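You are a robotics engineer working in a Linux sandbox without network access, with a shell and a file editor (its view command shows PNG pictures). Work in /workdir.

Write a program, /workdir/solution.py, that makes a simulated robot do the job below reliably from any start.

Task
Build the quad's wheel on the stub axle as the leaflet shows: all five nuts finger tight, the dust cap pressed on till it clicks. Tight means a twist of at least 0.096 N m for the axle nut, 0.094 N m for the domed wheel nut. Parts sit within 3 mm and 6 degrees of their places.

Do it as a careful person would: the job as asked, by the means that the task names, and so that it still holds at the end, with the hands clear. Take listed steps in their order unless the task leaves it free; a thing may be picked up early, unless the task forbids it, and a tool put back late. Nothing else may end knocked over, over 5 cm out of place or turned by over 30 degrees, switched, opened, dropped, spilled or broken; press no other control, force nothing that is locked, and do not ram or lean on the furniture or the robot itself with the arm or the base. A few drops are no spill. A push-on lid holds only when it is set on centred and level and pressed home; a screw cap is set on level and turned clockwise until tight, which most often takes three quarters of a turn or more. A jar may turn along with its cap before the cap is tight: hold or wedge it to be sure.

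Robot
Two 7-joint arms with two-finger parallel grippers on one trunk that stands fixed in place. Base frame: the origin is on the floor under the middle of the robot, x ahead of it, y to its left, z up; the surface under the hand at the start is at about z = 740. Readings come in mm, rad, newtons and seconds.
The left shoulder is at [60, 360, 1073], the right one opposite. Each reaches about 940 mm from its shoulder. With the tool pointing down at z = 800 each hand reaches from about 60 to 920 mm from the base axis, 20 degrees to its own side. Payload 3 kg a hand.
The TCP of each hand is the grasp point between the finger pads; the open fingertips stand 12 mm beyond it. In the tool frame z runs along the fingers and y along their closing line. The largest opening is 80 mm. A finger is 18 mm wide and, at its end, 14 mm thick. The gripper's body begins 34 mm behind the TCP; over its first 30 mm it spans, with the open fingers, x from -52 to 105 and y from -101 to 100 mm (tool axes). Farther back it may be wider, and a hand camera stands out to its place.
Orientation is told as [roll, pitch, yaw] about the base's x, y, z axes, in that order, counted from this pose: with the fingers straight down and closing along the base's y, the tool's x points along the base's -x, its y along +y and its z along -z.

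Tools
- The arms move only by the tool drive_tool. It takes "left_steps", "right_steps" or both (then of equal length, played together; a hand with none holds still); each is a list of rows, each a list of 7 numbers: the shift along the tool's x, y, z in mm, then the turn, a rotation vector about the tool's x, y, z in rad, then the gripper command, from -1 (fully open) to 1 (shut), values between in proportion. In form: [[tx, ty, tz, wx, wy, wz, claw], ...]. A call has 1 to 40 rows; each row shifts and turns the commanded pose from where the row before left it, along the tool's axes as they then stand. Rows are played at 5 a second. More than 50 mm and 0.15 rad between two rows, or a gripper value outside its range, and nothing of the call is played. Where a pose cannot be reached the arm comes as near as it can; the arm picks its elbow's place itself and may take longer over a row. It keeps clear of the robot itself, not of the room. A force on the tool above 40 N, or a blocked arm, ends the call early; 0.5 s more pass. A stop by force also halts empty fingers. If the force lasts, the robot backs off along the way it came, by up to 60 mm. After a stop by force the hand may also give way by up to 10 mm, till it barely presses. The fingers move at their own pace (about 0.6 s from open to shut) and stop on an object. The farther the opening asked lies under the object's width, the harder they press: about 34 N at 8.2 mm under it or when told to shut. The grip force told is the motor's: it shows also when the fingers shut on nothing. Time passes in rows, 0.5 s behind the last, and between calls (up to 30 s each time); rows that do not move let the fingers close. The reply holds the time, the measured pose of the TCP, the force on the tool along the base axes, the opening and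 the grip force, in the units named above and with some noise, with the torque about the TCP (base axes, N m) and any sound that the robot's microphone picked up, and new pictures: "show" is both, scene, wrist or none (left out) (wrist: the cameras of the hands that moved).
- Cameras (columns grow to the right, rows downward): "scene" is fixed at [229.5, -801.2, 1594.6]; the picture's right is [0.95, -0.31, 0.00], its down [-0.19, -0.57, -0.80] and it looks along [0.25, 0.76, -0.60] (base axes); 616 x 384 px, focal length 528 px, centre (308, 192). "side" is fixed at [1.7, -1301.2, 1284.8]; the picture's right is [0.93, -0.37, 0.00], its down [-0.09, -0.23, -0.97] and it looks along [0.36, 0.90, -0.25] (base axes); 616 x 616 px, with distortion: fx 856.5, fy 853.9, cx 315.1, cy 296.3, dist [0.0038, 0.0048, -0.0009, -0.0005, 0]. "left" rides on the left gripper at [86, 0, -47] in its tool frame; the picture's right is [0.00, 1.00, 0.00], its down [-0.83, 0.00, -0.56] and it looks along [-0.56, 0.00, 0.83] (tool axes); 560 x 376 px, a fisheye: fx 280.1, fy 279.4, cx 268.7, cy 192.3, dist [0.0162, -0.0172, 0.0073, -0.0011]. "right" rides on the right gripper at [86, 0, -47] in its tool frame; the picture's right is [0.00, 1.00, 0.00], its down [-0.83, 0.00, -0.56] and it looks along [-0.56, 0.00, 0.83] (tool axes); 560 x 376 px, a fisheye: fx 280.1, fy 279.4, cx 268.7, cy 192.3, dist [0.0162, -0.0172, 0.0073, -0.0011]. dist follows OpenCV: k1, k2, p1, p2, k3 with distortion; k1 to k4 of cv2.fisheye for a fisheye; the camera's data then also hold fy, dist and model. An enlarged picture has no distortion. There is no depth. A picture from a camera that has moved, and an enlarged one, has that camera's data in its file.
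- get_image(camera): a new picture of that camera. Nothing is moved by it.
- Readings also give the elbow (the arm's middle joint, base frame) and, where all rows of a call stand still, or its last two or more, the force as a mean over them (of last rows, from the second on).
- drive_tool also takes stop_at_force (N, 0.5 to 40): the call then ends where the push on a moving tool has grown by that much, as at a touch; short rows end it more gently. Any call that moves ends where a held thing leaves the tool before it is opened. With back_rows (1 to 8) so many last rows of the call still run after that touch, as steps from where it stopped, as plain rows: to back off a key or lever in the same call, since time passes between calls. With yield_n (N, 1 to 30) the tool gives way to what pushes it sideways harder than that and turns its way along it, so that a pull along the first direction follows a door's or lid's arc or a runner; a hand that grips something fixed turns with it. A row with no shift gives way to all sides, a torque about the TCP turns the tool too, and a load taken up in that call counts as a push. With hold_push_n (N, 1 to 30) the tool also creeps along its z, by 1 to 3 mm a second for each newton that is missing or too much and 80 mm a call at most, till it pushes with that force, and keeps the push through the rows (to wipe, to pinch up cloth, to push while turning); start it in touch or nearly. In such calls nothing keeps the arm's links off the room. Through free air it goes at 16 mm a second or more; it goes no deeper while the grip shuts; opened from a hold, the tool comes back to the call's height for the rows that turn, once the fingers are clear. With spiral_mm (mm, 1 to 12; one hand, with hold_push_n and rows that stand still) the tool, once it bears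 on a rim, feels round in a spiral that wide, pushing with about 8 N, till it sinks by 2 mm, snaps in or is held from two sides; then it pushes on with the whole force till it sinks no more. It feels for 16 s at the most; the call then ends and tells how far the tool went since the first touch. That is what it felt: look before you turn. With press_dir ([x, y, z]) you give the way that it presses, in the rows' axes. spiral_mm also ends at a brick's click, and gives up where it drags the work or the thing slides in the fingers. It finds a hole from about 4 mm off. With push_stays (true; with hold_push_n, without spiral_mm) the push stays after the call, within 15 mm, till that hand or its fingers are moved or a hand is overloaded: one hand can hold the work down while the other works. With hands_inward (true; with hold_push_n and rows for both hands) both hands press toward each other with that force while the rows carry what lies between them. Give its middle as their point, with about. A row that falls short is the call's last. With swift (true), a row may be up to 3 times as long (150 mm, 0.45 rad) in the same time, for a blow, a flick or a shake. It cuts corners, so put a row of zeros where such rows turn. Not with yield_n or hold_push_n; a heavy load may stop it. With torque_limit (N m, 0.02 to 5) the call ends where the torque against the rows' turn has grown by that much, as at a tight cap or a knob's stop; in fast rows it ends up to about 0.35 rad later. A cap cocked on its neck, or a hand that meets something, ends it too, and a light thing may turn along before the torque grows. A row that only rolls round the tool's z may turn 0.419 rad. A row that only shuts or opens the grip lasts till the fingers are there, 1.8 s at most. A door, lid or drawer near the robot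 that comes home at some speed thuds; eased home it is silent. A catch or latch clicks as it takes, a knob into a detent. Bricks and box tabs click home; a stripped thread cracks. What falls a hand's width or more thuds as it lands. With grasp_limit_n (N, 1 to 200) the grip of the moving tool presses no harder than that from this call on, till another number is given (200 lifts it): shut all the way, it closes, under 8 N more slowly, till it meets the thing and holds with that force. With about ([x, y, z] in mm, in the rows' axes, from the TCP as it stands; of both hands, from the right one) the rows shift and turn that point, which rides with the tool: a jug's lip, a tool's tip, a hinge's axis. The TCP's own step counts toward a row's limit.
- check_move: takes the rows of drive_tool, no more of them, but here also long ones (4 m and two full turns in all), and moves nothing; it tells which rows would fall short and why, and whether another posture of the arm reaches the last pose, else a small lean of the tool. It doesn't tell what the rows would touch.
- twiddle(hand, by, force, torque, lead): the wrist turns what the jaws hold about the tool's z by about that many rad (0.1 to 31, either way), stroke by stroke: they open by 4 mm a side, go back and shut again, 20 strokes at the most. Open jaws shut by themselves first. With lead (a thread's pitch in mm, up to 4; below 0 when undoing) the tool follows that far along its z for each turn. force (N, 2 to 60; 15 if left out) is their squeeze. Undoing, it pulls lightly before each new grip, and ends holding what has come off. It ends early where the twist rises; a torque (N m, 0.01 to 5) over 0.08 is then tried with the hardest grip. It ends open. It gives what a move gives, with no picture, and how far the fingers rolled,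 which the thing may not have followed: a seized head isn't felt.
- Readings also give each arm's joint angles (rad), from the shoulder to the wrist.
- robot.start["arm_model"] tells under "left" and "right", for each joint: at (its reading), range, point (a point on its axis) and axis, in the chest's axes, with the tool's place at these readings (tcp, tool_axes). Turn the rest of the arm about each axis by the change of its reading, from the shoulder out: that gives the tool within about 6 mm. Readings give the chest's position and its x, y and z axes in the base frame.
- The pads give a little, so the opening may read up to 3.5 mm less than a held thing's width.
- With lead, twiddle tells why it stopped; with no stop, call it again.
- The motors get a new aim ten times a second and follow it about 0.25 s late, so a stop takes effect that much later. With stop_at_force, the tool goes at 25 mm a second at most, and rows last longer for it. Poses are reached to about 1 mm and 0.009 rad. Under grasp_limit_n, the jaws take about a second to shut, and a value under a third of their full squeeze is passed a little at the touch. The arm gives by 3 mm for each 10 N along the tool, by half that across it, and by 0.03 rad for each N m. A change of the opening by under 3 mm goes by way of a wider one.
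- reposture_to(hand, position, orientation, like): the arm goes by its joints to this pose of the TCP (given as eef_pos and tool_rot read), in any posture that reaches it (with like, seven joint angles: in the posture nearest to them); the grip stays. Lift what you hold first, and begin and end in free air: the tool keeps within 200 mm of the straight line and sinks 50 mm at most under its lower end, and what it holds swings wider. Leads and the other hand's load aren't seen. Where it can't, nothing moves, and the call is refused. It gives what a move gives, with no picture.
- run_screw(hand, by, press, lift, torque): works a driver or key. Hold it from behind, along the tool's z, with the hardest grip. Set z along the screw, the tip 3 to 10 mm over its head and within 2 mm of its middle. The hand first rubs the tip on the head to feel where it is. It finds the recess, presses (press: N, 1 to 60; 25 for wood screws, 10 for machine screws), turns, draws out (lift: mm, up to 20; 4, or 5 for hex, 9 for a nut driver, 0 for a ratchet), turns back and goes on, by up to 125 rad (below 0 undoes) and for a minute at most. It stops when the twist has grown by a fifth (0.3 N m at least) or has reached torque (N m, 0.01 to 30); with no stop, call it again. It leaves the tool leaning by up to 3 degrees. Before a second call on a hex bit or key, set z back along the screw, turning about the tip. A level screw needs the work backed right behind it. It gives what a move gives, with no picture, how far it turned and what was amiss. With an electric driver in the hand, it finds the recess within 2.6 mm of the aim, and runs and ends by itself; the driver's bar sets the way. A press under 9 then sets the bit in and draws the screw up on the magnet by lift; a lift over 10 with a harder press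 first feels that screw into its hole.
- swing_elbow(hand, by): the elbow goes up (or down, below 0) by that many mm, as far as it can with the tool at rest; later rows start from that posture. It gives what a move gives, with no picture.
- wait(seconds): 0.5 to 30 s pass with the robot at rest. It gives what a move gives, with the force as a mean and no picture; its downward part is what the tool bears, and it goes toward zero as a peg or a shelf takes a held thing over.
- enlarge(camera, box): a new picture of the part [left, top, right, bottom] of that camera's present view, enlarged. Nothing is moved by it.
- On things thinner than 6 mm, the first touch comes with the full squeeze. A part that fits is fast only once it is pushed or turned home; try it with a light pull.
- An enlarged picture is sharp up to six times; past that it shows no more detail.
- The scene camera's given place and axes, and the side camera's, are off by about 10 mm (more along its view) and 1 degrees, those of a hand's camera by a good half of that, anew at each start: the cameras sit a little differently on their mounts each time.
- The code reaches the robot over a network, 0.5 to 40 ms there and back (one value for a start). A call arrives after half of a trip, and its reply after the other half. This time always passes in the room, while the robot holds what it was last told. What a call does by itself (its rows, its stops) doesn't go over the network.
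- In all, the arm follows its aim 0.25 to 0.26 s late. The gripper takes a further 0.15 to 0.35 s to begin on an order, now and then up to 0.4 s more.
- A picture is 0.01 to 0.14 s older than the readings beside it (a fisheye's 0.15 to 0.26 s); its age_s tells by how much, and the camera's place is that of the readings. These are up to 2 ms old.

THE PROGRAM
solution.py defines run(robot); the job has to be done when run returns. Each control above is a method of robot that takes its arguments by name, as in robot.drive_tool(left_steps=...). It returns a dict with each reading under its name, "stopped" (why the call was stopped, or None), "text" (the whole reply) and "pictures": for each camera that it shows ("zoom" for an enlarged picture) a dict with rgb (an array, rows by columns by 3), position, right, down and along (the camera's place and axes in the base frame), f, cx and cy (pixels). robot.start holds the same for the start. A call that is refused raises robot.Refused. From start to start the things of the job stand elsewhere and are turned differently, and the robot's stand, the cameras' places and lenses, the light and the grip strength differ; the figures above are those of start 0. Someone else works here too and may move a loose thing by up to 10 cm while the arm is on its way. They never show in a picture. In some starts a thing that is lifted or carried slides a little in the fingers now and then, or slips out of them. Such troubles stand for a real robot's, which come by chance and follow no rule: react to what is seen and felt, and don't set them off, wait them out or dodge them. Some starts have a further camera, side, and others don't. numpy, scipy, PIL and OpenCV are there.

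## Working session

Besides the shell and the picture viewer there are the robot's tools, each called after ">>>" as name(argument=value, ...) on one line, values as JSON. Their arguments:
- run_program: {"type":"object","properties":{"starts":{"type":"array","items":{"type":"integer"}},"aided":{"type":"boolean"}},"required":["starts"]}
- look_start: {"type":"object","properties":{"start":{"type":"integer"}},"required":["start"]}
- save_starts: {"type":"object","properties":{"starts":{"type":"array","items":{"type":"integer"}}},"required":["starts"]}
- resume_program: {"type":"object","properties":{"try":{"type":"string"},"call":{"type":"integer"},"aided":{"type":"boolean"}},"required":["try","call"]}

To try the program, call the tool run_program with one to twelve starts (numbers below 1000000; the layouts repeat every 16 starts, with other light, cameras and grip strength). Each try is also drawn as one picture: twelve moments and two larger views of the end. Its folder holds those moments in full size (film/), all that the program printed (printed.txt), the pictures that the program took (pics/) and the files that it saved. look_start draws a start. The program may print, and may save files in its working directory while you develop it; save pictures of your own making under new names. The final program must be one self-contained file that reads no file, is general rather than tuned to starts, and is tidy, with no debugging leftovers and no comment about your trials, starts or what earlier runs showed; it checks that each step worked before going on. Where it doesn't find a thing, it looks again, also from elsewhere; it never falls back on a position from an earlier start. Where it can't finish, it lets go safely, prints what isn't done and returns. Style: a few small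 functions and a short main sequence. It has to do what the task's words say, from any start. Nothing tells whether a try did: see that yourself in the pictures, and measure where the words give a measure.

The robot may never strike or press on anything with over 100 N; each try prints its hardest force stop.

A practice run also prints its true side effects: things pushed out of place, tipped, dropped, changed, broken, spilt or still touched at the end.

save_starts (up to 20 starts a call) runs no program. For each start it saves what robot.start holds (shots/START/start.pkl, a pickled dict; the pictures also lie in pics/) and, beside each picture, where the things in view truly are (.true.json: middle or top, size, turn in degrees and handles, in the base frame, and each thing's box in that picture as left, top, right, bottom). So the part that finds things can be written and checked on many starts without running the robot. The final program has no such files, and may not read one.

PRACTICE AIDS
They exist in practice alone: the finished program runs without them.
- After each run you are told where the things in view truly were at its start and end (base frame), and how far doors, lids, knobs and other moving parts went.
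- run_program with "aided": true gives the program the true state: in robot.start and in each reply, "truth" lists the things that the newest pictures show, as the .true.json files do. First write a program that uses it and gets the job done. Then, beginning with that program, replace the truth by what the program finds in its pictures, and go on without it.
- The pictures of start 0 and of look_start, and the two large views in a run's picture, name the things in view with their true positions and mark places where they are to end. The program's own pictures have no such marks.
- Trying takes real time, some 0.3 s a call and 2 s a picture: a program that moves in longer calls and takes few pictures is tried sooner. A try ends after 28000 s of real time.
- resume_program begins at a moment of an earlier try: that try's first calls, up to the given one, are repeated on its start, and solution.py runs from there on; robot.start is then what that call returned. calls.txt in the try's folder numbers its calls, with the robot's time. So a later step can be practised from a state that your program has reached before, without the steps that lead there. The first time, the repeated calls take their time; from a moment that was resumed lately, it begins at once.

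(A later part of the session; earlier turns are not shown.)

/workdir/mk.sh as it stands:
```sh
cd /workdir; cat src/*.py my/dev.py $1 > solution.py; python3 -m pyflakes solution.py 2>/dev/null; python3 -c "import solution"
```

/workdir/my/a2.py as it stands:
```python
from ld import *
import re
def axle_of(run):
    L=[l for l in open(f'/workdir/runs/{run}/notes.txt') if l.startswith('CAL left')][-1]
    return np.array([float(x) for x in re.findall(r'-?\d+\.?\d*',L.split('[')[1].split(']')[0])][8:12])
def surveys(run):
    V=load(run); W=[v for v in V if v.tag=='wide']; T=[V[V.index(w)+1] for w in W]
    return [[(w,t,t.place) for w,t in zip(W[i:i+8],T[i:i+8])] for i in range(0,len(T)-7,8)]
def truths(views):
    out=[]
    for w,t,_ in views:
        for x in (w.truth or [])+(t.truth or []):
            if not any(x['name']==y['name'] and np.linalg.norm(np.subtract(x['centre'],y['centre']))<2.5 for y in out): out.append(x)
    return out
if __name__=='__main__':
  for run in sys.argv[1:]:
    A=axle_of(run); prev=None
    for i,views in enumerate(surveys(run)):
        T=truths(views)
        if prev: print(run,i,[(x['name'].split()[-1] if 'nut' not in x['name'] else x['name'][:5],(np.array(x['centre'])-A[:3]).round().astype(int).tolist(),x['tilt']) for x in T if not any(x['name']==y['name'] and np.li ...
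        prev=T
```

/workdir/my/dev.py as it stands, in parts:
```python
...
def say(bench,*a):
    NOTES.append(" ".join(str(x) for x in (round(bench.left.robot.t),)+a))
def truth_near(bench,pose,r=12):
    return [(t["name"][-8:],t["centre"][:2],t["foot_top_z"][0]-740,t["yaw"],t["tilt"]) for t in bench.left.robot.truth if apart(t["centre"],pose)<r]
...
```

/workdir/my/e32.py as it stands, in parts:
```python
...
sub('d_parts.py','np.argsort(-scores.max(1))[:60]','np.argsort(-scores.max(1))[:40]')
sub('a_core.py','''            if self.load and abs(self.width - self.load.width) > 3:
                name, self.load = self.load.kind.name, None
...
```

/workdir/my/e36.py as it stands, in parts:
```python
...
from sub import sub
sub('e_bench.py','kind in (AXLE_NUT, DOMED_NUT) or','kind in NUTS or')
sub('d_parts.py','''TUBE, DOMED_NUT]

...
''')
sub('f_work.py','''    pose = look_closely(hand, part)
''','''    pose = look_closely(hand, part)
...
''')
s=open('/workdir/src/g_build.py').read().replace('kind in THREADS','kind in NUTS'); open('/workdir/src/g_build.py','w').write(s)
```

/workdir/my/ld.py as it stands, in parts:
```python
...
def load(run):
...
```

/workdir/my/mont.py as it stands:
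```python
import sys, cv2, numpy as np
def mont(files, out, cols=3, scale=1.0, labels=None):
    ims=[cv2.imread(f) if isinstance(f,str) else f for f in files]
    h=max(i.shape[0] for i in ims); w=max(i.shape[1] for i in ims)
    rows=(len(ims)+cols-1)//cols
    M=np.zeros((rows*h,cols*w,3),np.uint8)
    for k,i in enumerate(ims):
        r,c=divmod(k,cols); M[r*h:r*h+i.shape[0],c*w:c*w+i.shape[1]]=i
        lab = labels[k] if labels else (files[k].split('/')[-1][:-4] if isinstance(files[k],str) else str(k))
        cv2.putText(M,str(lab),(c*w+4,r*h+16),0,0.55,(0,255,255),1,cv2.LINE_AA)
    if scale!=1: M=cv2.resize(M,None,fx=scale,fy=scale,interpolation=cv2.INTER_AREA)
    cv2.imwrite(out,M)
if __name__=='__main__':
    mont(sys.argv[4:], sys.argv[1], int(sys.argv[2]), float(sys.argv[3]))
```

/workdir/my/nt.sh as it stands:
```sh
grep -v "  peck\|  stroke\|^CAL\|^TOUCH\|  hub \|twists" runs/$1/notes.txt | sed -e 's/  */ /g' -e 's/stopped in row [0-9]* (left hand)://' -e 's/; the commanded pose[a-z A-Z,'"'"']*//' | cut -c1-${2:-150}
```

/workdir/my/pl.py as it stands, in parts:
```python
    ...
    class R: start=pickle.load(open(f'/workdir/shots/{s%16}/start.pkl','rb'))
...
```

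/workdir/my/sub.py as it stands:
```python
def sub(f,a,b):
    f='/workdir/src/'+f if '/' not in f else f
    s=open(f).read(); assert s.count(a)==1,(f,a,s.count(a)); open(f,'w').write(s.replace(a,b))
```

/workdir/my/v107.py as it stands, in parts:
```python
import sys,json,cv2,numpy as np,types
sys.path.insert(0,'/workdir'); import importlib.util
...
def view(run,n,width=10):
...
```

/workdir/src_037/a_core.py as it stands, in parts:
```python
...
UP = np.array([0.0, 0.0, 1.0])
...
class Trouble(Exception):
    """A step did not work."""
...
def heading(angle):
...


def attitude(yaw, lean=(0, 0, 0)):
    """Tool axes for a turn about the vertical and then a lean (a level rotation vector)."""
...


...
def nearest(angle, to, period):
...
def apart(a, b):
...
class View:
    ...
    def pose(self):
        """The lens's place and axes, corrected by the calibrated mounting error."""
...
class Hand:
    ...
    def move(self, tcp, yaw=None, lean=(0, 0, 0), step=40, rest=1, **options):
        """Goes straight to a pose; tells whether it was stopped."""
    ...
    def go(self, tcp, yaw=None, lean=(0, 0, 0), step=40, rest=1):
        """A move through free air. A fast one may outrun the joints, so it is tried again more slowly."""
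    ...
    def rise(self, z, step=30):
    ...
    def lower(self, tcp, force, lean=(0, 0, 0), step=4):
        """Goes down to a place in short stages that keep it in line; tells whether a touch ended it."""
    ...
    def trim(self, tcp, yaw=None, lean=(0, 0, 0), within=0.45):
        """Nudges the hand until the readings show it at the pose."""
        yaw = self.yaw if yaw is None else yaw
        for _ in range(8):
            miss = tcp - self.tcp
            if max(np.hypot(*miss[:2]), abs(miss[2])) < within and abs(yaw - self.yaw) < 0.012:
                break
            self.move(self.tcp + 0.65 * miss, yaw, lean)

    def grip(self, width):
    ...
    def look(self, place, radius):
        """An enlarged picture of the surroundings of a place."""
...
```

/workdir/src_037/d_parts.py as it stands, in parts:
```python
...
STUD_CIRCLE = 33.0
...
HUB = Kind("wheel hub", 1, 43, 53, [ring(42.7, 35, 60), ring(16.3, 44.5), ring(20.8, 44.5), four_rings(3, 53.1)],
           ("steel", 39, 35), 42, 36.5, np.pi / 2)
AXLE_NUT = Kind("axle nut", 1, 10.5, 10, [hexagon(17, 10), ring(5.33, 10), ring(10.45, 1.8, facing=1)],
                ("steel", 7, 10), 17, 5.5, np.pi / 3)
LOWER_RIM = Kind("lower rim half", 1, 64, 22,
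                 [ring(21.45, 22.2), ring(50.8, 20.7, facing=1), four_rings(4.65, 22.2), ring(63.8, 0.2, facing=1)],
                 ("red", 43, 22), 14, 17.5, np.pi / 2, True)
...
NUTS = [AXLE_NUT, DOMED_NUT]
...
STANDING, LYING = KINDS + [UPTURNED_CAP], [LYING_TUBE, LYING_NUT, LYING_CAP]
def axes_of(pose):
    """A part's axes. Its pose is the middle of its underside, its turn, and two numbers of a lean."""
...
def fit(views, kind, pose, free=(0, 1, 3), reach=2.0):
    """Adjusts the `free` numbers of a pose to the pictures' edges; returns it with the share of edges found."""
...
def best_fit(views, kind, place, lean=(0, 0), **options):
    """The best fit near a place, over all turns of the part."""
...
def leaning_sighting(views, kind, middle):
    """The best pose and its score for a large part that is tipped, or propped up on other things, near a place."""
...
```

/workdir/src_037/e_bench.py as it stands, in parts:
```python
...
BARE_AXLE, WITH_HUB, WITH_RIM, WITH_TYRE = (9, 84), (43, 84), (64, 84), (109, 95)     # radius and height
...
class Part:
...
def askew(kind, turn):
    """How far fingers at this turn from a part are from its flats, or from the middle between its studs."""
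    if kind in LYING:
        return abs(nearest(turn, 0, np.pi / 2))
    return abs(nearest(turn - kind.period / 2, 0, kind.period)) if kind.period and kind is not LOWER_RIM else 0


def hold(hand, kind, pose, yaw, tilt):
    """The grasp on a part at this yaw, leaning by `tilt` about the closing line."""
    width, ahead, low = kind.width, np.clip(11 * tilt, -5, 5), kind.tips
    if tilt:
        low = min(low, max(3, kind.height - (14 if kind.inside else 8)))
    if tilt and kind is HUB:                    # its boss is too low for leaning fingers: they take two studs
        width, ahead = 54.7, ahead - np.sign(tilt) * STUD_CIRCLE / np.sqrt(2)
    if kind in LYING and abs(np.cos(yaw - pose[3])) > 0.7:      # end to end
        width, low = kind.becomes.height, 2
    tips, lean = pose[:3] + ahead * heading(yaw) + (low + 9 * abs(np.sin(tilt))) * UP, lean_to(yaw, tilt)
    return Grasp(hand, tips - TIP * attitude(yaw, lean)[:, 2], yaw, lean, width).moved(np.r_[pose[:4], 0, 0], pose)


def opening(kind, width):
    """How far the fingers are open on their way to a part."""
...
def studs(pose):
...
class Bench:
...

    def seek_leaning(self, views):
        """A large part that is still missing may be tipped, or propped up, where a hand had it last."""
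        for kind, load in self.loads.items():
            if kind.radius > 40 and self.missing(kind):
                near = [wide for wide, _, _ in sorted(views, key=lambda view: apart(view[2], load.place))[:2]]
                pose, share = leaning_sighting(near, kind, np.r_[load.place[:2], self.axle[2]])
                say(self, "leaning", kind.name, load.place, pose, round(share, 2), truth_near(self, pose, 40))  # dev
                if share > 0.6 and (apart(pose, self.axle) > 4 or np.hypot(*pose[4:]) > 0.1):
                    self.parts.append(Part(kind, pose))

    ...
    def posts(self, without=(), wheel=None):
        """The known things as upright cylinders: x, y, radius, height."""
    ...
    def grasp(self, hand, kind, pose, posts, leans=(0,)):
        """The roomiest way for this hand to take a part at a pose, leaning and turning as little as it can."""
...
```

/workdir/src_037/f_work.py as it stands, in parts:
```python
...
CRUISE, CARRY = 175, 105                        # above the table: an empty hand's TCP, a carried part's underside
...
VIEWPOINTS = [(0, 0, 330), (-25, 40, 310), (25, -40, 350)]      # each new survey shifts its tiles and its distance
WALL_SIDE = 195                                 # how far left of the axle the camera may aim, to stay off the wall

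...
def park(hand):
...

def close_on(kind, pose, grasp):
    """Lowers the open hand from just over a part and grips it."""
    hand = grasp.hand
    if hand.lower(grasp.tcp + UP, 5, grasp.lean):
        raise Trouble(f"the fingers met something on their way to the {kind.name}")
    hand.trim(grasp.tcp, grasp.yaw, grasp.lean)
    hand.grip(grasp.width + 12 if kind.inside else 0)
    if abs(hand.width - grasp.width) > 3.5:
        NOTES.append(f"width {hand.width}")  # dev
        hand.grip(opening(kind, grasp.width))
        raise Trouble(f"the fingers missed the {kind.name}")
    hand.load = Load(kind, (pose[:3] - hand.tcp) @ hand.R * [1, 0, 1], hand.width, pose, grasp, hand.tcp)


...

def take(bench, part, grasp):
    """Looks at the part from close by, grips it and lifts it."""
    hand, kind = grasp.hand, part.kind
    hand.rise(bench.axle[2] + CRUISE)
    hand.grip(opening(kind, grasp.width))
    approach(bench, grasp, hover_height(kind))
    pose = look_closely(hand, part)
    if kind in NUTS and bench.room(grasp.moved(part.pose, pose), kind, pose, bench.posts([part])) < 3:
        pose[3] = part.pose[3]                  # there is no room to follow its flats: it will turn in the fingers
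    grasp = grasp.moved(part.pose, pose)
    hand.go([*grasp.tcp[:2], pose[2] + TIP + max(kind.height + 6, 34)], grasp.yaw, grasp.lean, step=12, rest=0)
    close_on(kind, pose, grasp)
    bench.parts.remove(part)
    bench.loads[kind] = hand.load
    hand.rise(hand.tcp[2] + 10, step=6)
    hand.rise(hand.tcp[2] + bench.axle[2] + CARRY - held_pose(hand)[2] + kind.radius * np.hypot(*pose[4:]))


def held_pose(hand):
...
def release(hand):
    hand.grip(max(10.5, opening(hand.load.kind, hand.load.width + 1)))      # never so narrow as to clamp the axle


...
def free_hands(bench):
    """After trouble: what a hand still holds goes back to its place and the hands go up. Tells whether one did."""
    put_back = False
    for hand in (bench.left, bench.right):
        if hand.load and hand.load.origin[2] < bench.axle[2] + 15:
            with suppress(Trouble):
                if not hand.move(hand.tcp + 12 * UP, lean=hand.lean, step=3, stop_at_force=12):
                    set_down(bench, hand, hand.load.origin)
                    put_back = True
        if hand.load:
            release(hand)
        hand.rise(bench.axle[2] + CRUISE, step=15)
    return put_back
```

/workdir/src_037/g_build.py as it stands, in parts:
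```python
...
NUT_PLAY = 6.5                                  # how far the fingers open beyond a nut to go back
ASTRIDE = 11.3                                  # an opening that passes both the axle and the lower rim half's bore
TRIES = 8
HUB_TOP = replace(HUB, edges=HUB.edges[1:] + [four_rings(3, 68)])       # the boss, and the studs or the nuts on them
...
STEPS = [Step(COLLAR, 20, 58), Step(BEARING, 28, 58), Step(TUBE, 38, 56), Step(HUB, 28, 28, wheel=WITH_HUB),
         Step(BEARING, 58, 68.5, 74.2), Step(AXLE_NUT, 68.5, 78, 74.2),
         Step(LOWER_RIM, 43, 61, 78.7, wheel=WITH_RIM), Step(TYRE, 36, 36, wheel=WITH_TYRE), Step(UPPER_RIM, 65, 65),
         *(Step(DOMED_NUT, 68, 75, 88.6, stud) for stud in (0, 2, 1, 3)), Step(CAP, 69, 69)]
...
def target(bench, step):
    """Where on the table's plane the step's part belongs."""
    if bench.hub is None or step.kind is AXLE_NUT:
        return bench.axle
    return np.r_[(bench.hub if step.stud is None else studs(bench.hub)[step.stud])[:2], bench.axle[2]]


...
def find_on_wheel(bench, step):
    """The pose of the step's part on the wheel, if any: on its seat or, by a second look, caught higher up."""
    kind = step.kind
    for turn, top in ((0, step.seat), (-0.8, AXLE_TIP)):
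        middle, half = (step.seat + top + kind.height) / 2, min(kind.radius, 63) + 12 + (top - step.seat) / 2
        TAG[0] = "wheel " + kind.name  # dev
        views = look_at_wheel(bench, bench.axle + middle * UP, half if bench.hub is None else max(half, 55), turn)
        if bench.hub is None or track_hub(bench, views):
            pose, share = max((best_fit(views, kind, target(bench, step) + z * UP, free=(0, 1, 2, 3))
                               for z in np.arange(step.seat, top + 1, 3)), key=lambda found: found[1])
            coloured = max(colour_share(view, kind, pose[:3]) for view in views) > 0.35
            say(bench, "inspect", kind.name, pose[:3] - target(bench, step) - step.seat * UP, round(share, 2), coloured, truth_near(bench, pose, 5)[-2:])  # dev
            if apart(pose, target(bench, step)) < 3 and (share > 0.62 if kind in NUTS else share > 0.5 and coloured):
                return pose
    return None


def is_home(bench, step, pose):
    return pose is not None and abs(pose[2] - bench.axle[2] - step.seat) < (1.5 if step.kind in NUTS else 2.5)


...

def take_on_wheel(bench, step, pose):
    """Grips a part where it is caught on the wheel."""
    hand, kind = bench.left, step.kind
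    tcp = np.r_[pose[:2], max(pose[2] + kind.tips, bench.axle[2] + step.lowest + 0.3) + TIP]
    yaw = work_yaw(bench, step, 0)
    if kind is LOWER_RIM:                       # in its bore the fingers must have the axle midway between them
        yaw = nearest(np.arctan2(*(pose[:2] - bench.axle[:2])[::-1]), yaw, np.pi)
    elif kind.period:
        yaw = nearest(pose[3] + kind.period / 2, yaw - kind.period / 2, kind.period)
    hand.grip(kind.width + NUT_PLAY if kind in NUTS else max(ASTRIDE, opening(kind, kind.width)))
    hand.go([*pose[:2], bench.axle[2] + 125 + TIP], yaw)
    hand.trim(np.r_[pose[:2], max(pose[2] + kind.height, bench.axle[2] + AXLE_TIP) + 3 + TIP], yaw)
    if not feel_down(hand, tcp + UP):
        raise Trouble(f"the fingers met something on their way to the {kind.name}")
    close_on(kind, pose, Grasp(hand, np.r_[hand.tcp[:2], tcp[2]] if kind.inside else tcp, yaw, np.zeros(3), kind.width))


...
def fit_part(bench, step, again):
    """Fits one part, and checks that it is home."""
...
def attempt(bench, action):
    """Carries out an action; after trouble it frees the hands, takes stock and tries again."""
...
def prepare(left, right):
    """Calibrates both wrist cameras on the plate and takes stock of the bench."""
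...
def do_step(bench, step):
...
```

```bash
cd /workdir/my; cat > t20.py <<'E'
from v107 import *
np.set_printoptions(precision=2,suppress=True)
r='037_start103'; ax=np.array([688.,245,740])
V=[view(r,345,54)]+[view(r,n,80) for n in (312,313)]
for v in V: v.axle=ax
res=[S.best_fit(V,S.HUB,ax+[dx,dy,dz],lean,free=range(6),reach=4) for dx in (-5,5) for dy in (-5,5) for dz in (30,38) for lean in ((0,0),(.1,.1),(-.1,.1),(.1,-.1),(-.1,-.1))]
for p,s in sorted(res,key=lambda f:-f[1])[:4]: print(p-np.r_[ax,0,0,0],round(s,2))
print(V[0].R[:,2])
E
python3 t20.py; cat pl.py | head -90
```

```text
[ 6.64 -5.52 27.27  1.11  0.08 -0.1 ] 0.62
[ 3.55 -4.43 27.46  1.12  0.11 -0.04] 0.57
[ 6.75 -6.44 28.19  1.2   0.01 -0.03] 0.46
[ 6.46 -9.94 29.63  1.02 -0.16  0.06] 0.44
[ 0.09  0.08 -0.99]
from a2 import *
import time,os
def robot_for(run):
    s=int(run.split('start')[1])
    class R: start=pickle.load(open(f'/workdir/shots/{s%16}/start.pkl','rb'))
    return R
def bench_for(run,k=0):
    R=robot_for(run); L,Rh=Hand(R,'left'),Hand(R,'right'); b=Bench(L,Rh,axle_of(run)); f=f'/workdir/my/cache/{run}_{k}.pkl'
    if os.path.exists(f):
        parts=pickle.load(open(f,'rb'))[0]; b.parts=[Part((STANDING+LYING)[i],p) for i,p in parts]; b.map_floor(surveys(run)[k])
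    else:
        views=surveys(run)[k]; t=time.time(); b.take_stock(views); b.map_floor(views); print('stock time',round(time.time()-t,1))
        pickle.dump(([((STANDING+LYING).index(p.kind),p.pose) for p in b.parts],),open(f,'wb'))
    return b
out=[]
def take(bench,part,grasp): bench.parts.remove(part); grasp.hand.load=Load(part.kind,np.zeros(3),0,part.pose,grasp,grasp.tcp); out.append([part.kind.name[-9:],grasp.hand.side[0],round(float(grasp.gap)),round(float(np.linalg.norm(grasp.lean)),2)])
def set_down(bench,hand,pose): bench.parts.append(Part(hand.load.kind,pose)); out[-1].append(('->',(hand.load.origin[:2]-bench.axle[:2]).round().astype(int).tolist(),(pose[:2]-bench.axle[:2]).round().astype(int).tolist()))
ns.update(take=take,set_down=set_down,say=lambda *a:None)
if __name__=='__main__':
  os.makedirs('/workdir/my/cache',exist_ok=True)
  for run in sys.argv[1:]:
    b=bench_for(run); out.clear(); t=time.time(); print(run,'missing',[k.name for k in KINDS if b.missing(k)],[p.kind.name for p in b.parts if p.kind.becomes])
    try:
        for step in STEPS:
            if step.wheel: ns['make_room'](b,step.kind,step.wheel)
            ns['fetch'](b,step.kind); b.due[step.kind]-=1; b.wheel=step.wheel or b.wheel
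    except Trouble as e: print('   FAIL',e)
    print('   ',round(time.time()-t,1),'s; direct gaps',[o[2] for o in out if len(o)==4])
    for o in out:
        if len(o)>4: print('      ',o)
```

```bash
cd /workdir/my; cat > t20.py <<'E'
from v107 import *
np.set_printoptions(precision=2,suppress=True)
for n in (171,238,353):
    v=view('037_start107',n,44); p,A=v.pose(); c=np.array([280,280]); d=A@np.r_[(c-v.centre)/v.f,1]; q=p+d*(745-p[2])/d[2]
    f=max((S.fit([v],S.BEARING,[q[0]+dx,q[1]+dy,740,0,0,0],reach=3) for dx in (-4,0,4) for dy in (-4,0,4)),key=lambda f:f[1]); print(n,q,f)
from mont import mont
mont([f'/workdir/runs/037_start107/pics/{n}_zoom.png' for n in (171,238,353)],'/workdir/my/m1.png',3,0.6)
E
python3 t20.py; ls cache/*_0.pkl | tr '\n' ' '
```

```text
171 [567.88  -0.65 745.  ] (array([568.48,  -1.09, 740.  ,   0.  ,   0.  ,   0.  ]), 0.664179104477612)
238 [577.73 248.93 745.  ] (array([578.91, 248.57, 740.  ,   0.  ,   0.  ,   0.  ]), 0.7014925373134329)
353 [622.33 -64.91 745.  ] (array([623.92, -65.56, 740.  ,   0.  ,   0.  ,   0.  ]), 0.7686567164179104)
cache/025_start12_0.pkl cache/025_start1_0.pkl cache/025_start3_0.pkl cache/025_start8_0.pkl cache/026_start0_0.pkl cache/026_start14_0.pkl cache/026_start6_0.pkl cache/026_start9_0.pkl cache/027_start10_0.pkl cache/027_start4_0.pkl cache/027_start5_0.pkl cache/027_start7_0.pkl cache/028_start18_0.pkl cache/028_start23_0.pkl cache/028_start27_0.pkl cache/028_start29_0.pkl cache/029_start15_0.pkl cache/029_start39_0.pkl cache/029_start43_0.pkl cache/030_start55_0.pkl cache/036_start7_0.pkl 
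```

View /workdir/my/m1.png

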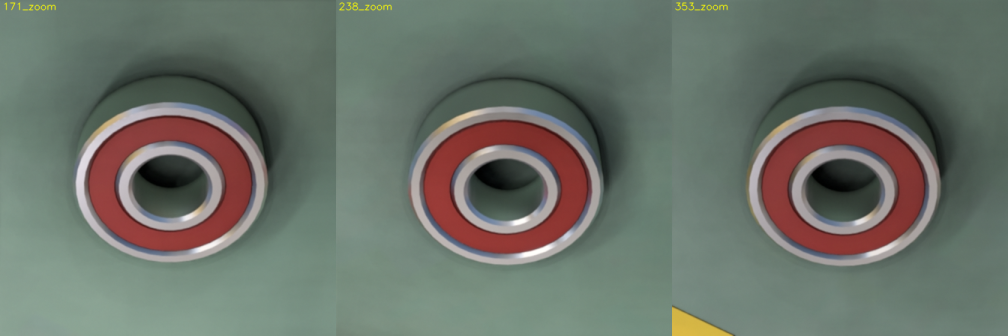

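```bash
cd /workdir; cat my/sub.py; cat > my/ed1.py <<'E'
import sys; sys.path.insert(0,'/workdir/my')
from sub import sub
A,D,E_,F,G=['/workdir/src/'+n for n in ('a_core.py','d_parts.py','e_bench.py','f_work.py','g_build.py')]
sub(A,'''        """Nudges the hand until the readings show it at the pose."""
        yaw = self.yaw if yaw is None else yaw
        for _ in range(8):
            miss = tcp - self.tcp
            if max(np.hypot(*miss[:2]), abs(miss[2])) < within and abs(yaw - self.yaw) < 0.012:
                break
''','''        """Nudges the hand until the readings show it at the pose, or something bars the way."""
        yaw = self.yaw if yaw is None else yaw
        for _ in range(8):
            miss = tcp - self.tcp
            there = max(np.hypot(*miss[:2]), abs(miss[2])) < within and abs(yaw - self.yaw) < 0.012
            if there or self.force @ miss < -10 * np.linalg.norm(miss):
                break
''')
sub(D,'''("steel", 39, 35), 42, 36.5, np.pi / 2)''','''("steel", 39, 35), 70, 36.5, np.pi / 2)      # held by two opposite studs''')
sub(E_,'''    """How far fingers at this turn from a part are from its flats, or from the middle between its studs."""
    if kind in LYING:
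        return abs(nearest(turn, 0, np.pi / 2))
    return abs(nearest(turn - kind.period / 2, 0, kind.period)) if kind.period and kind is not LOWER_RIM else 0
''','''    """How badly fingers at this turn from a part miss its flats or studs, or the middle between its holes."""
    if kind is LOWER_RIM:                       # let go askew of its bore's facets, it spins and misses the studs
        return 4 * abs(nearest(turn, 0, np.pi / 12))
    if kind is HUB or kind in LYING:
        return abs(nearest(turn, 0, np.pi / 2)) * (2 if kind is HUB else 1)
    return abs(nearest(turn - kind.period / 2, 0, kind.period)) if kind.period else 0
''')
sub(E_,'''    if tilt and kind is HUB:                    # its boss is too low for leaning fingers: they take two studs
        width, ahead = 54.7, ahead - np.sign(tilt) * STUD_CIRCLE / np.sqrt(2)
''','')
sub(E_,'''    def seek_leaning(self, views):''','''    def on_axle(self, kind, pose):
        """Whether a large part at this pose sits round the axle: level or, if it is the hub, even cocked."""
        if kind is HUB:
            return apart(pose[:3] + 25 * axes_of(pose)[:, 2], self.axle) < 12 and pose[2] > self.axle[2] + 20
        return apart(pose, self.axle) < 4 and np.hypot(*pose[4:]) < 0.1

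    def seek_leaning(self, views):''')
sub(E_,'''if share > 0.6 and (apart(pose, self.axle) > 4 or np.hypot(*pose[4:]) > 0.1):''','''if share > 0.6 and not self.on_axle(kind, pose):''')
sub(F,'''    hand = grasp.hand
    if hand.lower(grasp.tcp + UP, 5, grasp.lean):''','''    hand, before = grasp.hand, grasp.hand.width
    if hand.lower(grasp.tcp + UP, 5, grasp.lean):''')
sub(F,'''        hand.grip(opening(kind, grasp.width))
        raise Trouble(f"the fingers missed''','''        hand.grip(before)
        raise Trouble(f"the fingers missed''')
sub(F,'''def take(bench, part, grasp):
    """Looks at the part from close by, grips it and lifts it."""
''','''def seize(bench, part, grasp):
    """Looks at the part from close by and grips it."""
''')
sub(F,'''    close_on(kind, pose, grasp)
    bench.parts.remove(part)
    bench.loads[kind] = hand.load
    hand.rise(hand.tcp[2] + 10, step=6)
    hand.rise(hand.tcp[2] + bench.axle[2] + CARRY - held_pose(hand)[2] + kind.radius * np.hypot(*pose[4:]))
''','''    close_on(kind, pose, grasp)


def take(bench, part, grasp):
    """Grips a loose part and lifts it."""
    hand, kind = grasp.hand, part.kind
    seize(bench, part, grasp)
    bench.parts.remove(part)
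    bench.loads[kind], lean = hand.load, np.hypot(*hand.load.origin[4:])
    hand.rise(hand.tcp[2] + 10, step=6)
    hand.rise(hand.tcp[2] + bench.axle[2] + CARRY - held_pose(hand)[2] + kind.radius * lean)
''')
sub(F,'''WALL_SIDE = 195 ''','''ASTRIDE = 11.3                                  # an opening that passes both the axle and the lower rim half's bore
WALL_SIDE = 195 ''')
sub(G,'''ASTRIDE = 11.3                                  # an opening that passes both the axle and the lower rim half's bore
''','')
sub(F,'''    hand.grip(max(10.5, opening(hand.load.kind, hand.load.width + 1)))      # never so narrow as to clamp the axle''','''    hand.grip(max(ASTRIDE, opening(hand.load.kind, hand.load.width + 1)))''')
sub(F,'''        if hand.load:
            release(hand)
''','''        if hand.load:
            release(hand)
        elif hand.claw == 1 and hand.width > 3:     # fingers that have lost their part may have shut on the axle
            hand.grip(hand.width + 8)
''')
sub(G,'''step.kind is AXLE_NUT:
        return bench.axle''','''step.kind in (HUB, AXLE_NUT):
        return bench.axle''')
sub(G,'''            if apart(pose, target(bench, step)) < 3 and (share > 0.62 if kind in NUTS else share > 0.5 and coloured):
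                return pose
    return None
''','''            if apart(pose, target(bench, step)) < 4.5 and (share > 0.62 if kind in NUTS else share > 0.5 and coloured):
                return pose
    pose, share = leaning_sighting(views, HUB, bench.axle) if kind is HUB else (None, 0)
    say(bench, "cocked?", pose, round(share, 2), truth_near(bench, bench.axle, 30))  # dev
    return pose if share > 0.55 and bench.on_axle(HUB, pose) else None
''')
sub(G,'''    return pose is not None and abs(pose[2] - bench.axle[2] - step.seat) < (1.5 if step.kind in NUTS else 2.5)
''','''    return (pose is not None and apart(pose, target(bench, step)) < 3 and np.hypot(*pose[4:]) < 0.04
            and abs(pose[2] - bench.axle[2] - step.seat) < (1.5 if step.kind in NUTS else 2.5))
''')
sub(G,'''def take_on_wheel(bench, step, pose):
    """Grips a part where it is caught on the wheel."""
    hand, kind = bench.left, step.kind
''','''def loosen_hub(bench, pose):
    """Grips the hub where it is caught on the axle, draws it off the bearing's edge and sets it straight."""
    hand = bench.left
    seize(bench, Part(HUB, pose), bench.grasp(hand, HUB, pose, bench.posts()))
    hand.move(hand.tcp + 12 * axes_of(pose)[:, 2], lean=hand.lean, step=2, stop_at_force=15)
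    above = np.r_[bench.axle[:2], held_pose(hand)[2]]
    hand.move(above - attitude(hand.yaw) @ hand.load.offset, step=0.8, stop_at_force=15)


def take_on_wheel(bench, step, pose):
    """Grips a part where it is caught on the wheel."""
    hand, kind = bench.left, step.kind
    if kind is HUB:
        return loosen_hub(bench, pose)
''')
E
python3 my/ed1.py; grep -n "54.7\|kind.width" src/e_bench.py; cd my; python3 pl.py 025_start12 025_start1 025_start3 025_start8 026_start0 026_start14 026_start6 026_start9 027_start10 027_start4 027_start5 027_start7 028_start18 028_start23 028_start27 028_start29 029_start15 029_start39 029_start43 > pl_new.txt 2>&1; grep -E "missing|FAIL|Error|wheel hub|rim half" pl_new.txt | cut -c1-150
```

```text
def sub(f,a,b):
    f='/workdir/src/'+f if '/' not in f else f
    s=open(f).read(); assert s.count(a)==1,(f,a,s.count(a)); open(f,'w').write(s.replace(a,b))
57:    width, ahead, low = kind.width, np.clip(11 * tilt, -5, 5), kind.tips
220:                risk = 15 * askew(kind, yaw - pose[3]) + 6 * hidden + 2 * (grasp.width != kind.width)
231:        first = Grasp(hand, tips - TIP * attitude(0, lean)[:, 2], nearest(way + np.pi, easy, TURN), lean, kind.width)
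233:        second = Grasp(hand, pose[:3] - attitude(way, lean) @ offset, nearest(way, easy, TURN), lean, kind.width)
025_start12 missing [] []
       [' rim half', 'r', 35, 0.0, ('->', [-69, -150], [-78, -189])]
025_start1 missing [] []
025_start3 missing [] []
       ['wheel hub', 'r', 8, 0.6, ('->', [115, -328], [-132, 99])]
       [' rim half', 'l', 22, 0.2, ('->', [138, -118], [-141, 36])]
025_start8 missing [] []
       ['wheel hub', 'r', 15, 0.1, ('->', [81, -312], [-150, -306])]
       [' rim half', 'l', 19, 0.3, ('->', [105, -180], [-150, -306])]
026_start0 missing [] []
   FAIL no hand can get at the wheel hub
026_start14 missing [] []
       ['wheel hub', 'r', 15, 0.4, ('->', [96, -304], [12, -288])]
026_start6 missing [] []
   FAIL no hand can get at the wheel hub
026_start9 missing [] []
       ['wheel hub', 'r', 19, 0.0, ('->', [61, -326], [-168, -261])]
       [' rim half', 'l', 19, 0.3, ('->', [101, -170], [-105, -315])]
027_start10 missing [] []
       [' rim half', 'r', 22, 0.0, ('->', [-92, -104], [21, -279])]
027_start4 missing [] []
   FAIL no hand can get at the wheel hub
027_start5 missing [] []
       [' rim half', 'r', 42, 0.0, ('->', [-61, -148], [-60, -189])]
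027_start7 missing [] []
       [' rim half', 'r', 24, 0.0, ('->', [-69, -155], [-69, -198])]
028_start18 missing [] []
028_start23 missing [] []
       [' rim half', 'r', 24, 0.0, ('->', [-69, -155], [-69, -198])]
028_start27 missing [] []
       [' rim half', 'l', 31, 0.3, ('->', [93, -195], [39, -171])]
       [' rim half', 'r', 26, 0.0, ('->', [-100, -119], [-123, -153])]
028_start29 missing [] []
       [' rim half', 'l', 14, 0.0, ('->', [107, 15], [-114, -198])]
       ['wheel hub', 'r', 20, 0.0, ('->', [60, -320], [-6, -288])]
       [' rim half', 'l', 47, 0.1, ('->', [100, -188], [66, -162])]
029_start15 missing [] []
   FAIL no hand can get at the wheel hub
029_start39 missing [] []
       [' rim half', 'r', 24, 0.0, ('->', [-69, -154], [-69, -198])]
029_start43 missing [] []
       [' rim half', 'l', 31, 0.3, ('->', [93, -195], [39, -171])]
       [' rim half', 'r', 26, 0.0, ('->', [-101, -119], [-123, -153])]
```

```bash
cd /workdir; cat > my/ed2.py <<'E'
import sys; sys.path.insert(0,'/workdir/my')
from sub import sub
E_='e_bench.py'
sub(E_,'''    """How badly fingers at this turn from a part miss its flats or studs, or the middle between its holes."""
    if kind is LOWER_RIM:                       # let go askew of its bore's facets, it spins and misses the studs
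        return 4 * abs(nearest(turn, 0, np.pi / 12))
    if kind is HUB or kind in LYING:
        return abs(nearest(turn, 0, np.pi / 2)) * (2 if kind is HUB else 1)
    return abs(nearest(turn - kind.period / 2, 0, kind.period)) if kind.period else 0
''','''    """How badly fingers at this turn from a part miss its flats, its studs, or the middle between them."""
    square = abs(nearest(turn, 0, np.pi / 2))
    if kind in LYING:
        return square
    if kind is HUB:
        return min(2 * square, np.pi / 4 - square)
    if kind is LOWER_RIM:                       # let go askew of its bore's facets, it spins and misses the studs
        return 4 * abs(nearest(turn, 0, np.pi / 12))
    return abs(nearest(turn - kind.period / 2, 0, kind.period)) if kind.period else 0
''')
sub(E_,'''    if kind in LYING and abs(np.cos(yaw - pose[3])) > 0.7:''','''    if kind is HUB and abs(nearest(yaw - pose[3], 0, np.pi / 2)) > 0.4:     # its low boss, or the two nearer studs
        width, ahead = (54.7, ahead - np.sign(tilt) * STUD_CIRCLE / np.sqrt(2)) if tilt else (42, 0)
    if kind in LYING and abs(np.cos(yaw - pose[3])) > 0.7:''')
sub(E_,'''6 * hidden + 2 * (grasp.width != kind.width)''','''6 * hidden + 6 * (grasp.width != kind.width)''')
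E
python3 my/ed2.py; cd my; sed -i "s/out.append(\[part.kind.name\[-9:\],grasp.hand.side\[0\],/out.append([part.kind.name[-9:]+(' w%d'%grasp.width if part.kind is HUB else ''),grasp.hand.side[0],/; s/if len(o)>4: print/if len(o)>4 or 'hub' in o[0]: print/" pl.py
R="025_start12 025_start1 025_start3 025_start8 026_start0 026_start14 026_start6 026_start9 027_start10 027_start4 027_start5 027_start7 028_start18 028_start23 028_start27 028_start29 029_start15 029_start39 029_start43"; echo $R > runs.txt; echo $R | xargs -n5 -P4 python3 pl.py > pl_new.txt 2>&1; grep -E "missing|FAIL|Error|wheel hub|rim half" pl_new.txt | cut -c1-150 | sed 's/missing \[\] \[\]//' | tr -s ' ' | tr '\n' ' ' | sed 's/ 0\([23][0-9]_\)/\n0\1/g'
```

```text
026_start14   ['wheel hub w70', 'r', 15, 0.4, ('->', [96, -304], [12, -288])]  ['wheel hub w70', 'l', 40, 0.0]
026_start6   ['wheel hub w54', 'l', 16, 0.3, ('->', [91, -317], [12, -288])]  ['wheel hub w70', 'l', 45, 0.0]  [' rim half', 'l', 39, 0.3, ('->', [123, -170], [66, -144])]
026_start9   ['wheel hub w70', 'r', 19, 0.0, ('->', [61, -326], [-168, -261])]  ['wheel hub w70', 'l', 14, 0.0]  [' rim half', 'l', 19, 0.3, ('->', [101, -170], [-105, -315])]
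027_start10   ['wheel hub w70', 'l', 24, 0.0]  [' rim half', 'r', 22, 0.0, ('->', [-92, -104], [21, -279])]
027_start4   ['wheel hub w42', 'r', 14, 0.0, ('->', [91, -319], [3, -279])]  ['wheel hub w70', 'l', 33, 0.0]
028_start29   [' rim half', 'l', 14, 0.0, ('->', [107, 15], [-114, -198])]  ['wheel hub w70', 'r', 20, 0.0, ('->', [60, -320], [-6, -288])]  ['wheel hub w70', 'l', 23, 0.0]  [' rim half', 'l', 47, 0.1, ('->', [100, -188], [66, -162])]
029_start15   ['wheel hub w54', 'r', 23, 0.1, ('->', [77, -320], [-15, -288])]  ['wheel hub w70', 'l', 26, 0.0]  [' rim half', 'l', 19, 0.3, ('->', [105, -180], [-141, 9])]  [' rim half', 'r', 32, 0.0, ('->', [-38, -145], [-60, -180])]
029_start39   ['wheel hub w70', 'l', 28, 0.0]  [' rim half', 'r', 24, 0.0, ('->', [-69, -154], [-69, -198])]
029_start43   ['wheel hub w70', 'l', 46, 0.0]  [' rim half', 'l', 31, 0.3, ('->', [93, -195], [39, -171])]  [' rim half', 'r', 26, 0.0, ('->', [-101, -119], [-123, -153])]
027_start5   ['wheel hub w70', 'l', 17, 0.0]  [' rim half', 'r', 42, 0.0, ('->', [-61, -148], [-60, -189])]
027_start7   ['wheel hub w70', 'l', 31, 0.0]  [' rim half', 'r', 24, 0.0, ('->', [-69, -155], [-69, -198])]
028_start18   ['wheel hub w70', 'l', 36, 0.0]
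028_start23   ['wheel hub w70', 'l', 29, 0.0]  [' rim half', 'r', 24, 0.0, ('->', [-69, -155], [-69, -198])]
028_start27   ['wheel hub w70', 'l', 46, 0.0]  [' rim half', 'l', 31, 0.3, ('->', [93, -195], [39, -171])]  [' rim half', 'r', 26, 0.0, ('->', [-100, -119], [-123, -153])]
025_start12   ['wheel hub w70', 'l', 29, 0.0]  [' rim half', 'r', 35, 0.0, ('->', [-69, -150], [-78, -189])]
025_start1   ['wheel hub w70', 'l', 15, 0.0]
025_start3   ['wheel hub w42', 'r', 15, 0.0, ('->', [115, -328], [-141, 72])]  ['wheel hub w70', 'l', 40, 0.0]  [' rim half', 'l', 22, 0.2, ('->', [138, -118], [-141, 36])]
025_start8   ['wheel hub w70', 'r', 15, 0.1, ('->', [81, -312], [-150, -306])]  ['wheel hub w70', 'l', 27, 0.0]  [' rim half', 'l', 19, 0.3, ('->', [105, -180], [-150, -306])]
026_start0   ['wheel hub w42', 'r', 16, 0.0, ('->', [104, -327], [-141, -9])]  ['wheel hub w70', 'l', 27, 0.0] 
```

```bash
cd /workdir; cat > my/t22.py <<'E'

def _run(robot):
    left,right=Hand(robot,"left"),Hand(robot,"right")
    bench=prepare(left,right); rng=np.random.default_rng(int(bench.axle[0]*100)%1000)
    for step in STEPS[:4]: do_step(bench,step)
    step=STEPS[3]; bench.due[HUB]=1; bench.wheel=BARE_AXLE
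    def truth():
        left.look(bench.axle+50*UP,200); return [(t['name'][-8:],np.subtract(t['centre'],bench.axle).round().tolist(),t['tilt']) for t in robot.truth if apart(t['centre'],bench.axle)<60 or 'hub' in t['name']]
    try:
        for off in (2.5,5,8):
            pose=find_on_wheel(bench,step); loosen_hub(bench,pose); w=left.width
            left.rise(left.tcp[2]+40,step=5); left.go(left.tcp+[0,0,bench.axle[2]+105-held_pose(left)[2]]+off*heading(rng.uniform(0,7)),step=10); release(left)
            left.rise(left.tcp[2]+30); print('dropped',off,'w',w,truth()); first=[True]; t=robot.t
            def action(again):
                if first and first.pop(): raise Trouble("dropped")
                fit_part(bench,step,again)
            attempt(bench,action); print('  after',round(robot.t-t),truth())
    except Trouble as e: print('Stopped',e)
    free_hands(bench); park(left)
E
sh mk.sh my/t22.py
```

```text
(no output)
```

>>> run_program(starts=[103,105,55,1], aided=true)

```text
start 103: the program ran to its end; ended at 507 s after 347 calls; force stops 0; side effects: none; picture: runs/041_start103/film.png
truly, at the start (base frame, mm): brass collar middle [498.0, 347.0, 744.0], turned 54.0 degrees; distance tube middle [557.0, 470.0, 750.0], turned -35.0 degrees; wheel bearing middle [568.0, 324.0, 745.0], turned 112.0 degrees; wheel bearing middle [500.0, 164.0, 745.0], turned -173.0 degrees; wheel hub middle [688.0, -77.0, 766.0], turned -91.0 degrees; red rim half middle [786.0, 77.0, 751.0], turned -93.0 degrees; red rim half middle [618.0, 91.0, 751.0], turned -101.0 degrees; knobbly tyre middle [727.0, 445.0, 769.0], turned 89.0 degrees; axle nut middle [782.0, 174.0, 745.0], turned -2.0 degrees; domed wheel nut middle [600.0,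 -99.0, 754.0], turned -138.0 degrees; domed wheel nut middle [519.0, 66.0, 754.0], turned -176.0 degrees; domed wheel nut middle [790.0, 217.0, 754.0], turned -29.0 degrees; domed wheel nut middle [845.0, -122.0, 754.0], turned -115.0 degrees; black dust cap middle [595.0, -47.0, 753.0], turned 112.0 degrees; brass brush holder middle [571.0, -162.0, 747.0], turned 5.0 degrees; brass brush holder middle [511.0, -161.0, 747.0], turned -10.0 degrees
truly, at the end (base frame, mm): brass collar middle [688.0, 245.0, 764.0], turned 45.0 degrees; distance tube middle [688.0, 245.0, 788.0], turned -54.0 degrees; wheel bearing middle [568.0, 324.0, 745.0], turned 112.0 degrees; wheel bearing middle [688.0, 245.0, 773.0], turned -161.0 degrees; wheel hub middle [689.0, 245.0, 794.0], turned -41.0 degrees; red rim half middle [786.0, 77.0, 751.0], turned -93.0 degrees; red rim half middle [618.0, 91.0, 751.0], turned -101.0 degrees; knobbly tyre middle [727.0, 445.0, 769.0], turned 89.0 degrees; axle nut middle [782.0, 174.0, 745.0], turned -2.0 degrees; domed wheel nut middle [600.0, -99.0, 754.0], turned -138.0 degrees; domed wheel nut middle [519.0, 66.0, 754.0], turned -176.0 degrees; domed wheel nut middle [790.0, 217.0, 754.0], turned -29.0 degrees; domed wheel nut middle [845.0, -122.0, 754.0], turned -115.0 degrees; black dust cap middle [595.0, -47.0, 753.0], turned 112.0 degrees; motor bearing middle [508.0, -397.0, 745.0], turned -90.0 degrees; motor bearing middle [508.0, -332.0, 745.0], turned -90.0 degrees
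dropped 2.5 w 73.3 [('s collar', [-0.0, -0.0, 24.0], 0), ('nce tube', [-0.0, -0.0, 48.0], 0), (' bearing', [-0.0, -0.0, 33.0], 0), ('heel hub', [1.0, 1.0, 54.0], 0)]
Trying again: dropped.
  after 71 [('s collar', [-0.0, -0.0, 24.0], 0), ('nce tube', [-0.0, -0.0, 48.0], 0), (' bearing', [-0.0, -0.0, 33.0], 0), ('heel hub', [1.0, 1.0, 54.0], 0)]
Stopped the fingers met something on their way to the wheel hub
t 507.3

start 105: the program ran to its end; ended at 766 s after 531 calls; force stops 0; side effects: none; picture: runs/041_start105/film.png
truly, at the start (base frame, mm): 
truly, at the end (base frame, mm): 
Trying again: the brass collar has slid in the fingers.
Trying again: the brass collar has slid in the fingers.
dropped 2.5 w 72.9 []
Trying again: dropped.
  after 70 []
dropped 5 w 73.2 []
Trying again: dropped.
  after 70 []
dropped 8 w 73.3 []
Trying again: dropped.
  after 73 []
t 766.1

start 55: the program ran to its end; ended at 738 s after 478 calls; force stops 0; side effects: none; picture: runs/041_start55/film.png
truly, at the start (base frame, mm): brass collar middle [498.0, 347.0, 744.0], turned 54.0 degrees; distance tube middle [557.0, 470.0, 750.0], turned -35.0 degrees; wheel bearing middle [569.0, 323.0, 745.0], turned 112.0 degrees; wheel bearing middle [500.0, 164.0, 745.0], turned -173.0 degrees; wheel hub middle [688.0, -77.0, 766.0], turned -91.0 degrees; red rim half middle [786.0, 77.0, 751.0], turned -93.0 degrees; red rim half middle [618.0, 90.0, 751.0], turned -101.0 degrees; knobbly tyre middle [727.0, 445.0, 769.0], turned 89.0 degrees; axle nut middle [782.0, 173.0, 745.0], turned -2.0 degrees; domed wheel nut middle [600.0, -99.0, 754.0], turned -138.0 degrees; domed wheel nut middle [519.0, 66.0, 754.0],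 turned -176.0 degrees; domed wheel nut middle [790.0, 217.0, 754.0], turned -29.0 degrees; domed wheel nut middle [845.0, -123.0, 754.0], turned -115.0 degrees; black dust cap middle [595.0, -47.0, 753.0], turned 112.0 degrees; copper-wound armature middle [748.0, -187.0, 809.0], turned -90.0 degrees; brass brush holder middle [571.0, -162.0, 747.0], turned 5.0 degrees
truly, at the end (base frame, mm): brass collar middle [688.0, 245.0, 764.0], turned 45.0 degrees; distance tube middle [688.0, 245.0, 788.0], turned -26.0 degrees; wheel bearing middle [569.0, 323.0, 745.0], turned 112.0 degrees; wheel bearing middle [688.0, 245.0, 773.0], turned -165.0 degrees; wheel hub middle [688.0, 244.0, 794.0], turned -45.0 degrees; red rim half middle [786.0, 77.0, 751.0], turned -93.0 degrees; red rim half middle [618.0, 90.0, 751.0], turned -101.0 degrees; knobbly tyre middle [727.0, 445.0, 769.0], turned 89.0 degrees; axle nut middle [782.0, 173.0, 745.0], turned -2.0 degrees; domed wheel nut middle [600.0, -99.0, 754.0], turned -138.0 degrees; domed wheel nut middle [519.0, 66.0, 754.0], turned -176.0 degrees; domed wheel nut middle [790.0, 217.0, 754.0], turned -29.0 degrees; domed wheel nut middle [845.0, -123.0, 754.0], turned -115.0 degrees; black dust cap middle [595.0, -47.0, 753.0], turned 112.0 degrees; motor bearing middle [508.0, -397.0, 745.0], turned -90.0 degrees; motor bearing middle [508.0, -332.0, 745.0], turned -90.0 degrees
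Trying again: the wheel hub slipped out of the fingers.
dropped 2.5 w 73.1 [('s collar', [0.0, 0.0, 24.0], 0), ('nce tube', [0.0, 0.0, 48.0], 0), (' bearing', [0.0, 0.0, 33.0], 0), ('heel hub', [0.0, 1.0, 54.0], 0)]
Trying again: dropped.
  after 71 [('s collar', [0.0, 0.0, 24.0], 0), ('nce tube', [0.0, 0.0, 48.0], 0), (' bearing', [0.0, 0.0, 33.0], 0), ('heel hub', [0.0, 1.0, 54.0], 0)]
dropped 5 w 73.1 [('s collar', [0.0, 0.0, 24.0], 0), ('nce tube', [0.0, 0.0, 48.0], 0), (' bearing', [0.0, 0.0, 33.0], 0), ('heel hub', [0.0, -1.0, 54.0], 0)]
Trying again: dropped.
  after 70 [('s collar', [0.0, 0.0, 24.0], 0), ('nce tube', [0.0, 0.0, 48.0], 0), (' bearing', [0.0, 0.0, 33.0], 0), ('heel hub', [0.0, -1.0, 54.0], 0)]
dropped 8 w 73.0 [('s collar', [0.0, 0.0, 24.0], 0), ('nce tube', [0.0, 0.0, 48.0], 0), (' bearing', [0.0, 0.0, 33.0], 0), ('heel hub', [0.0, -1.0, 54.0], 0)]
Trying again: dropped.
  after 73 [('s collar', [0.0, 0.0, 24.0], 0), ('nce tube', [0.0, 0.0, 48.0], 0), (' bearing', [0.0, 0.0, 33.0], 0), ('heel hub', [0.0, -1.0, 54.0], 0)]
t 737.9

start 1: the program ran to its end; ended at 645 s after 450 calls; force stops 0; side effects: none; picture: runs/041_start1/film.png
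truly, at the start (base frame, mm): 
truly, at the end (base frame, mm): 
dropped 2.5 w 73.4 []
Trying again: dropped.
  after 71 []
dropped 5 w 73.1 []
Trying again: dropped.
  after 72 []
dropped 8 w 73.1 []
Trying again: dropped.
  after 75 []
t 645.1
```

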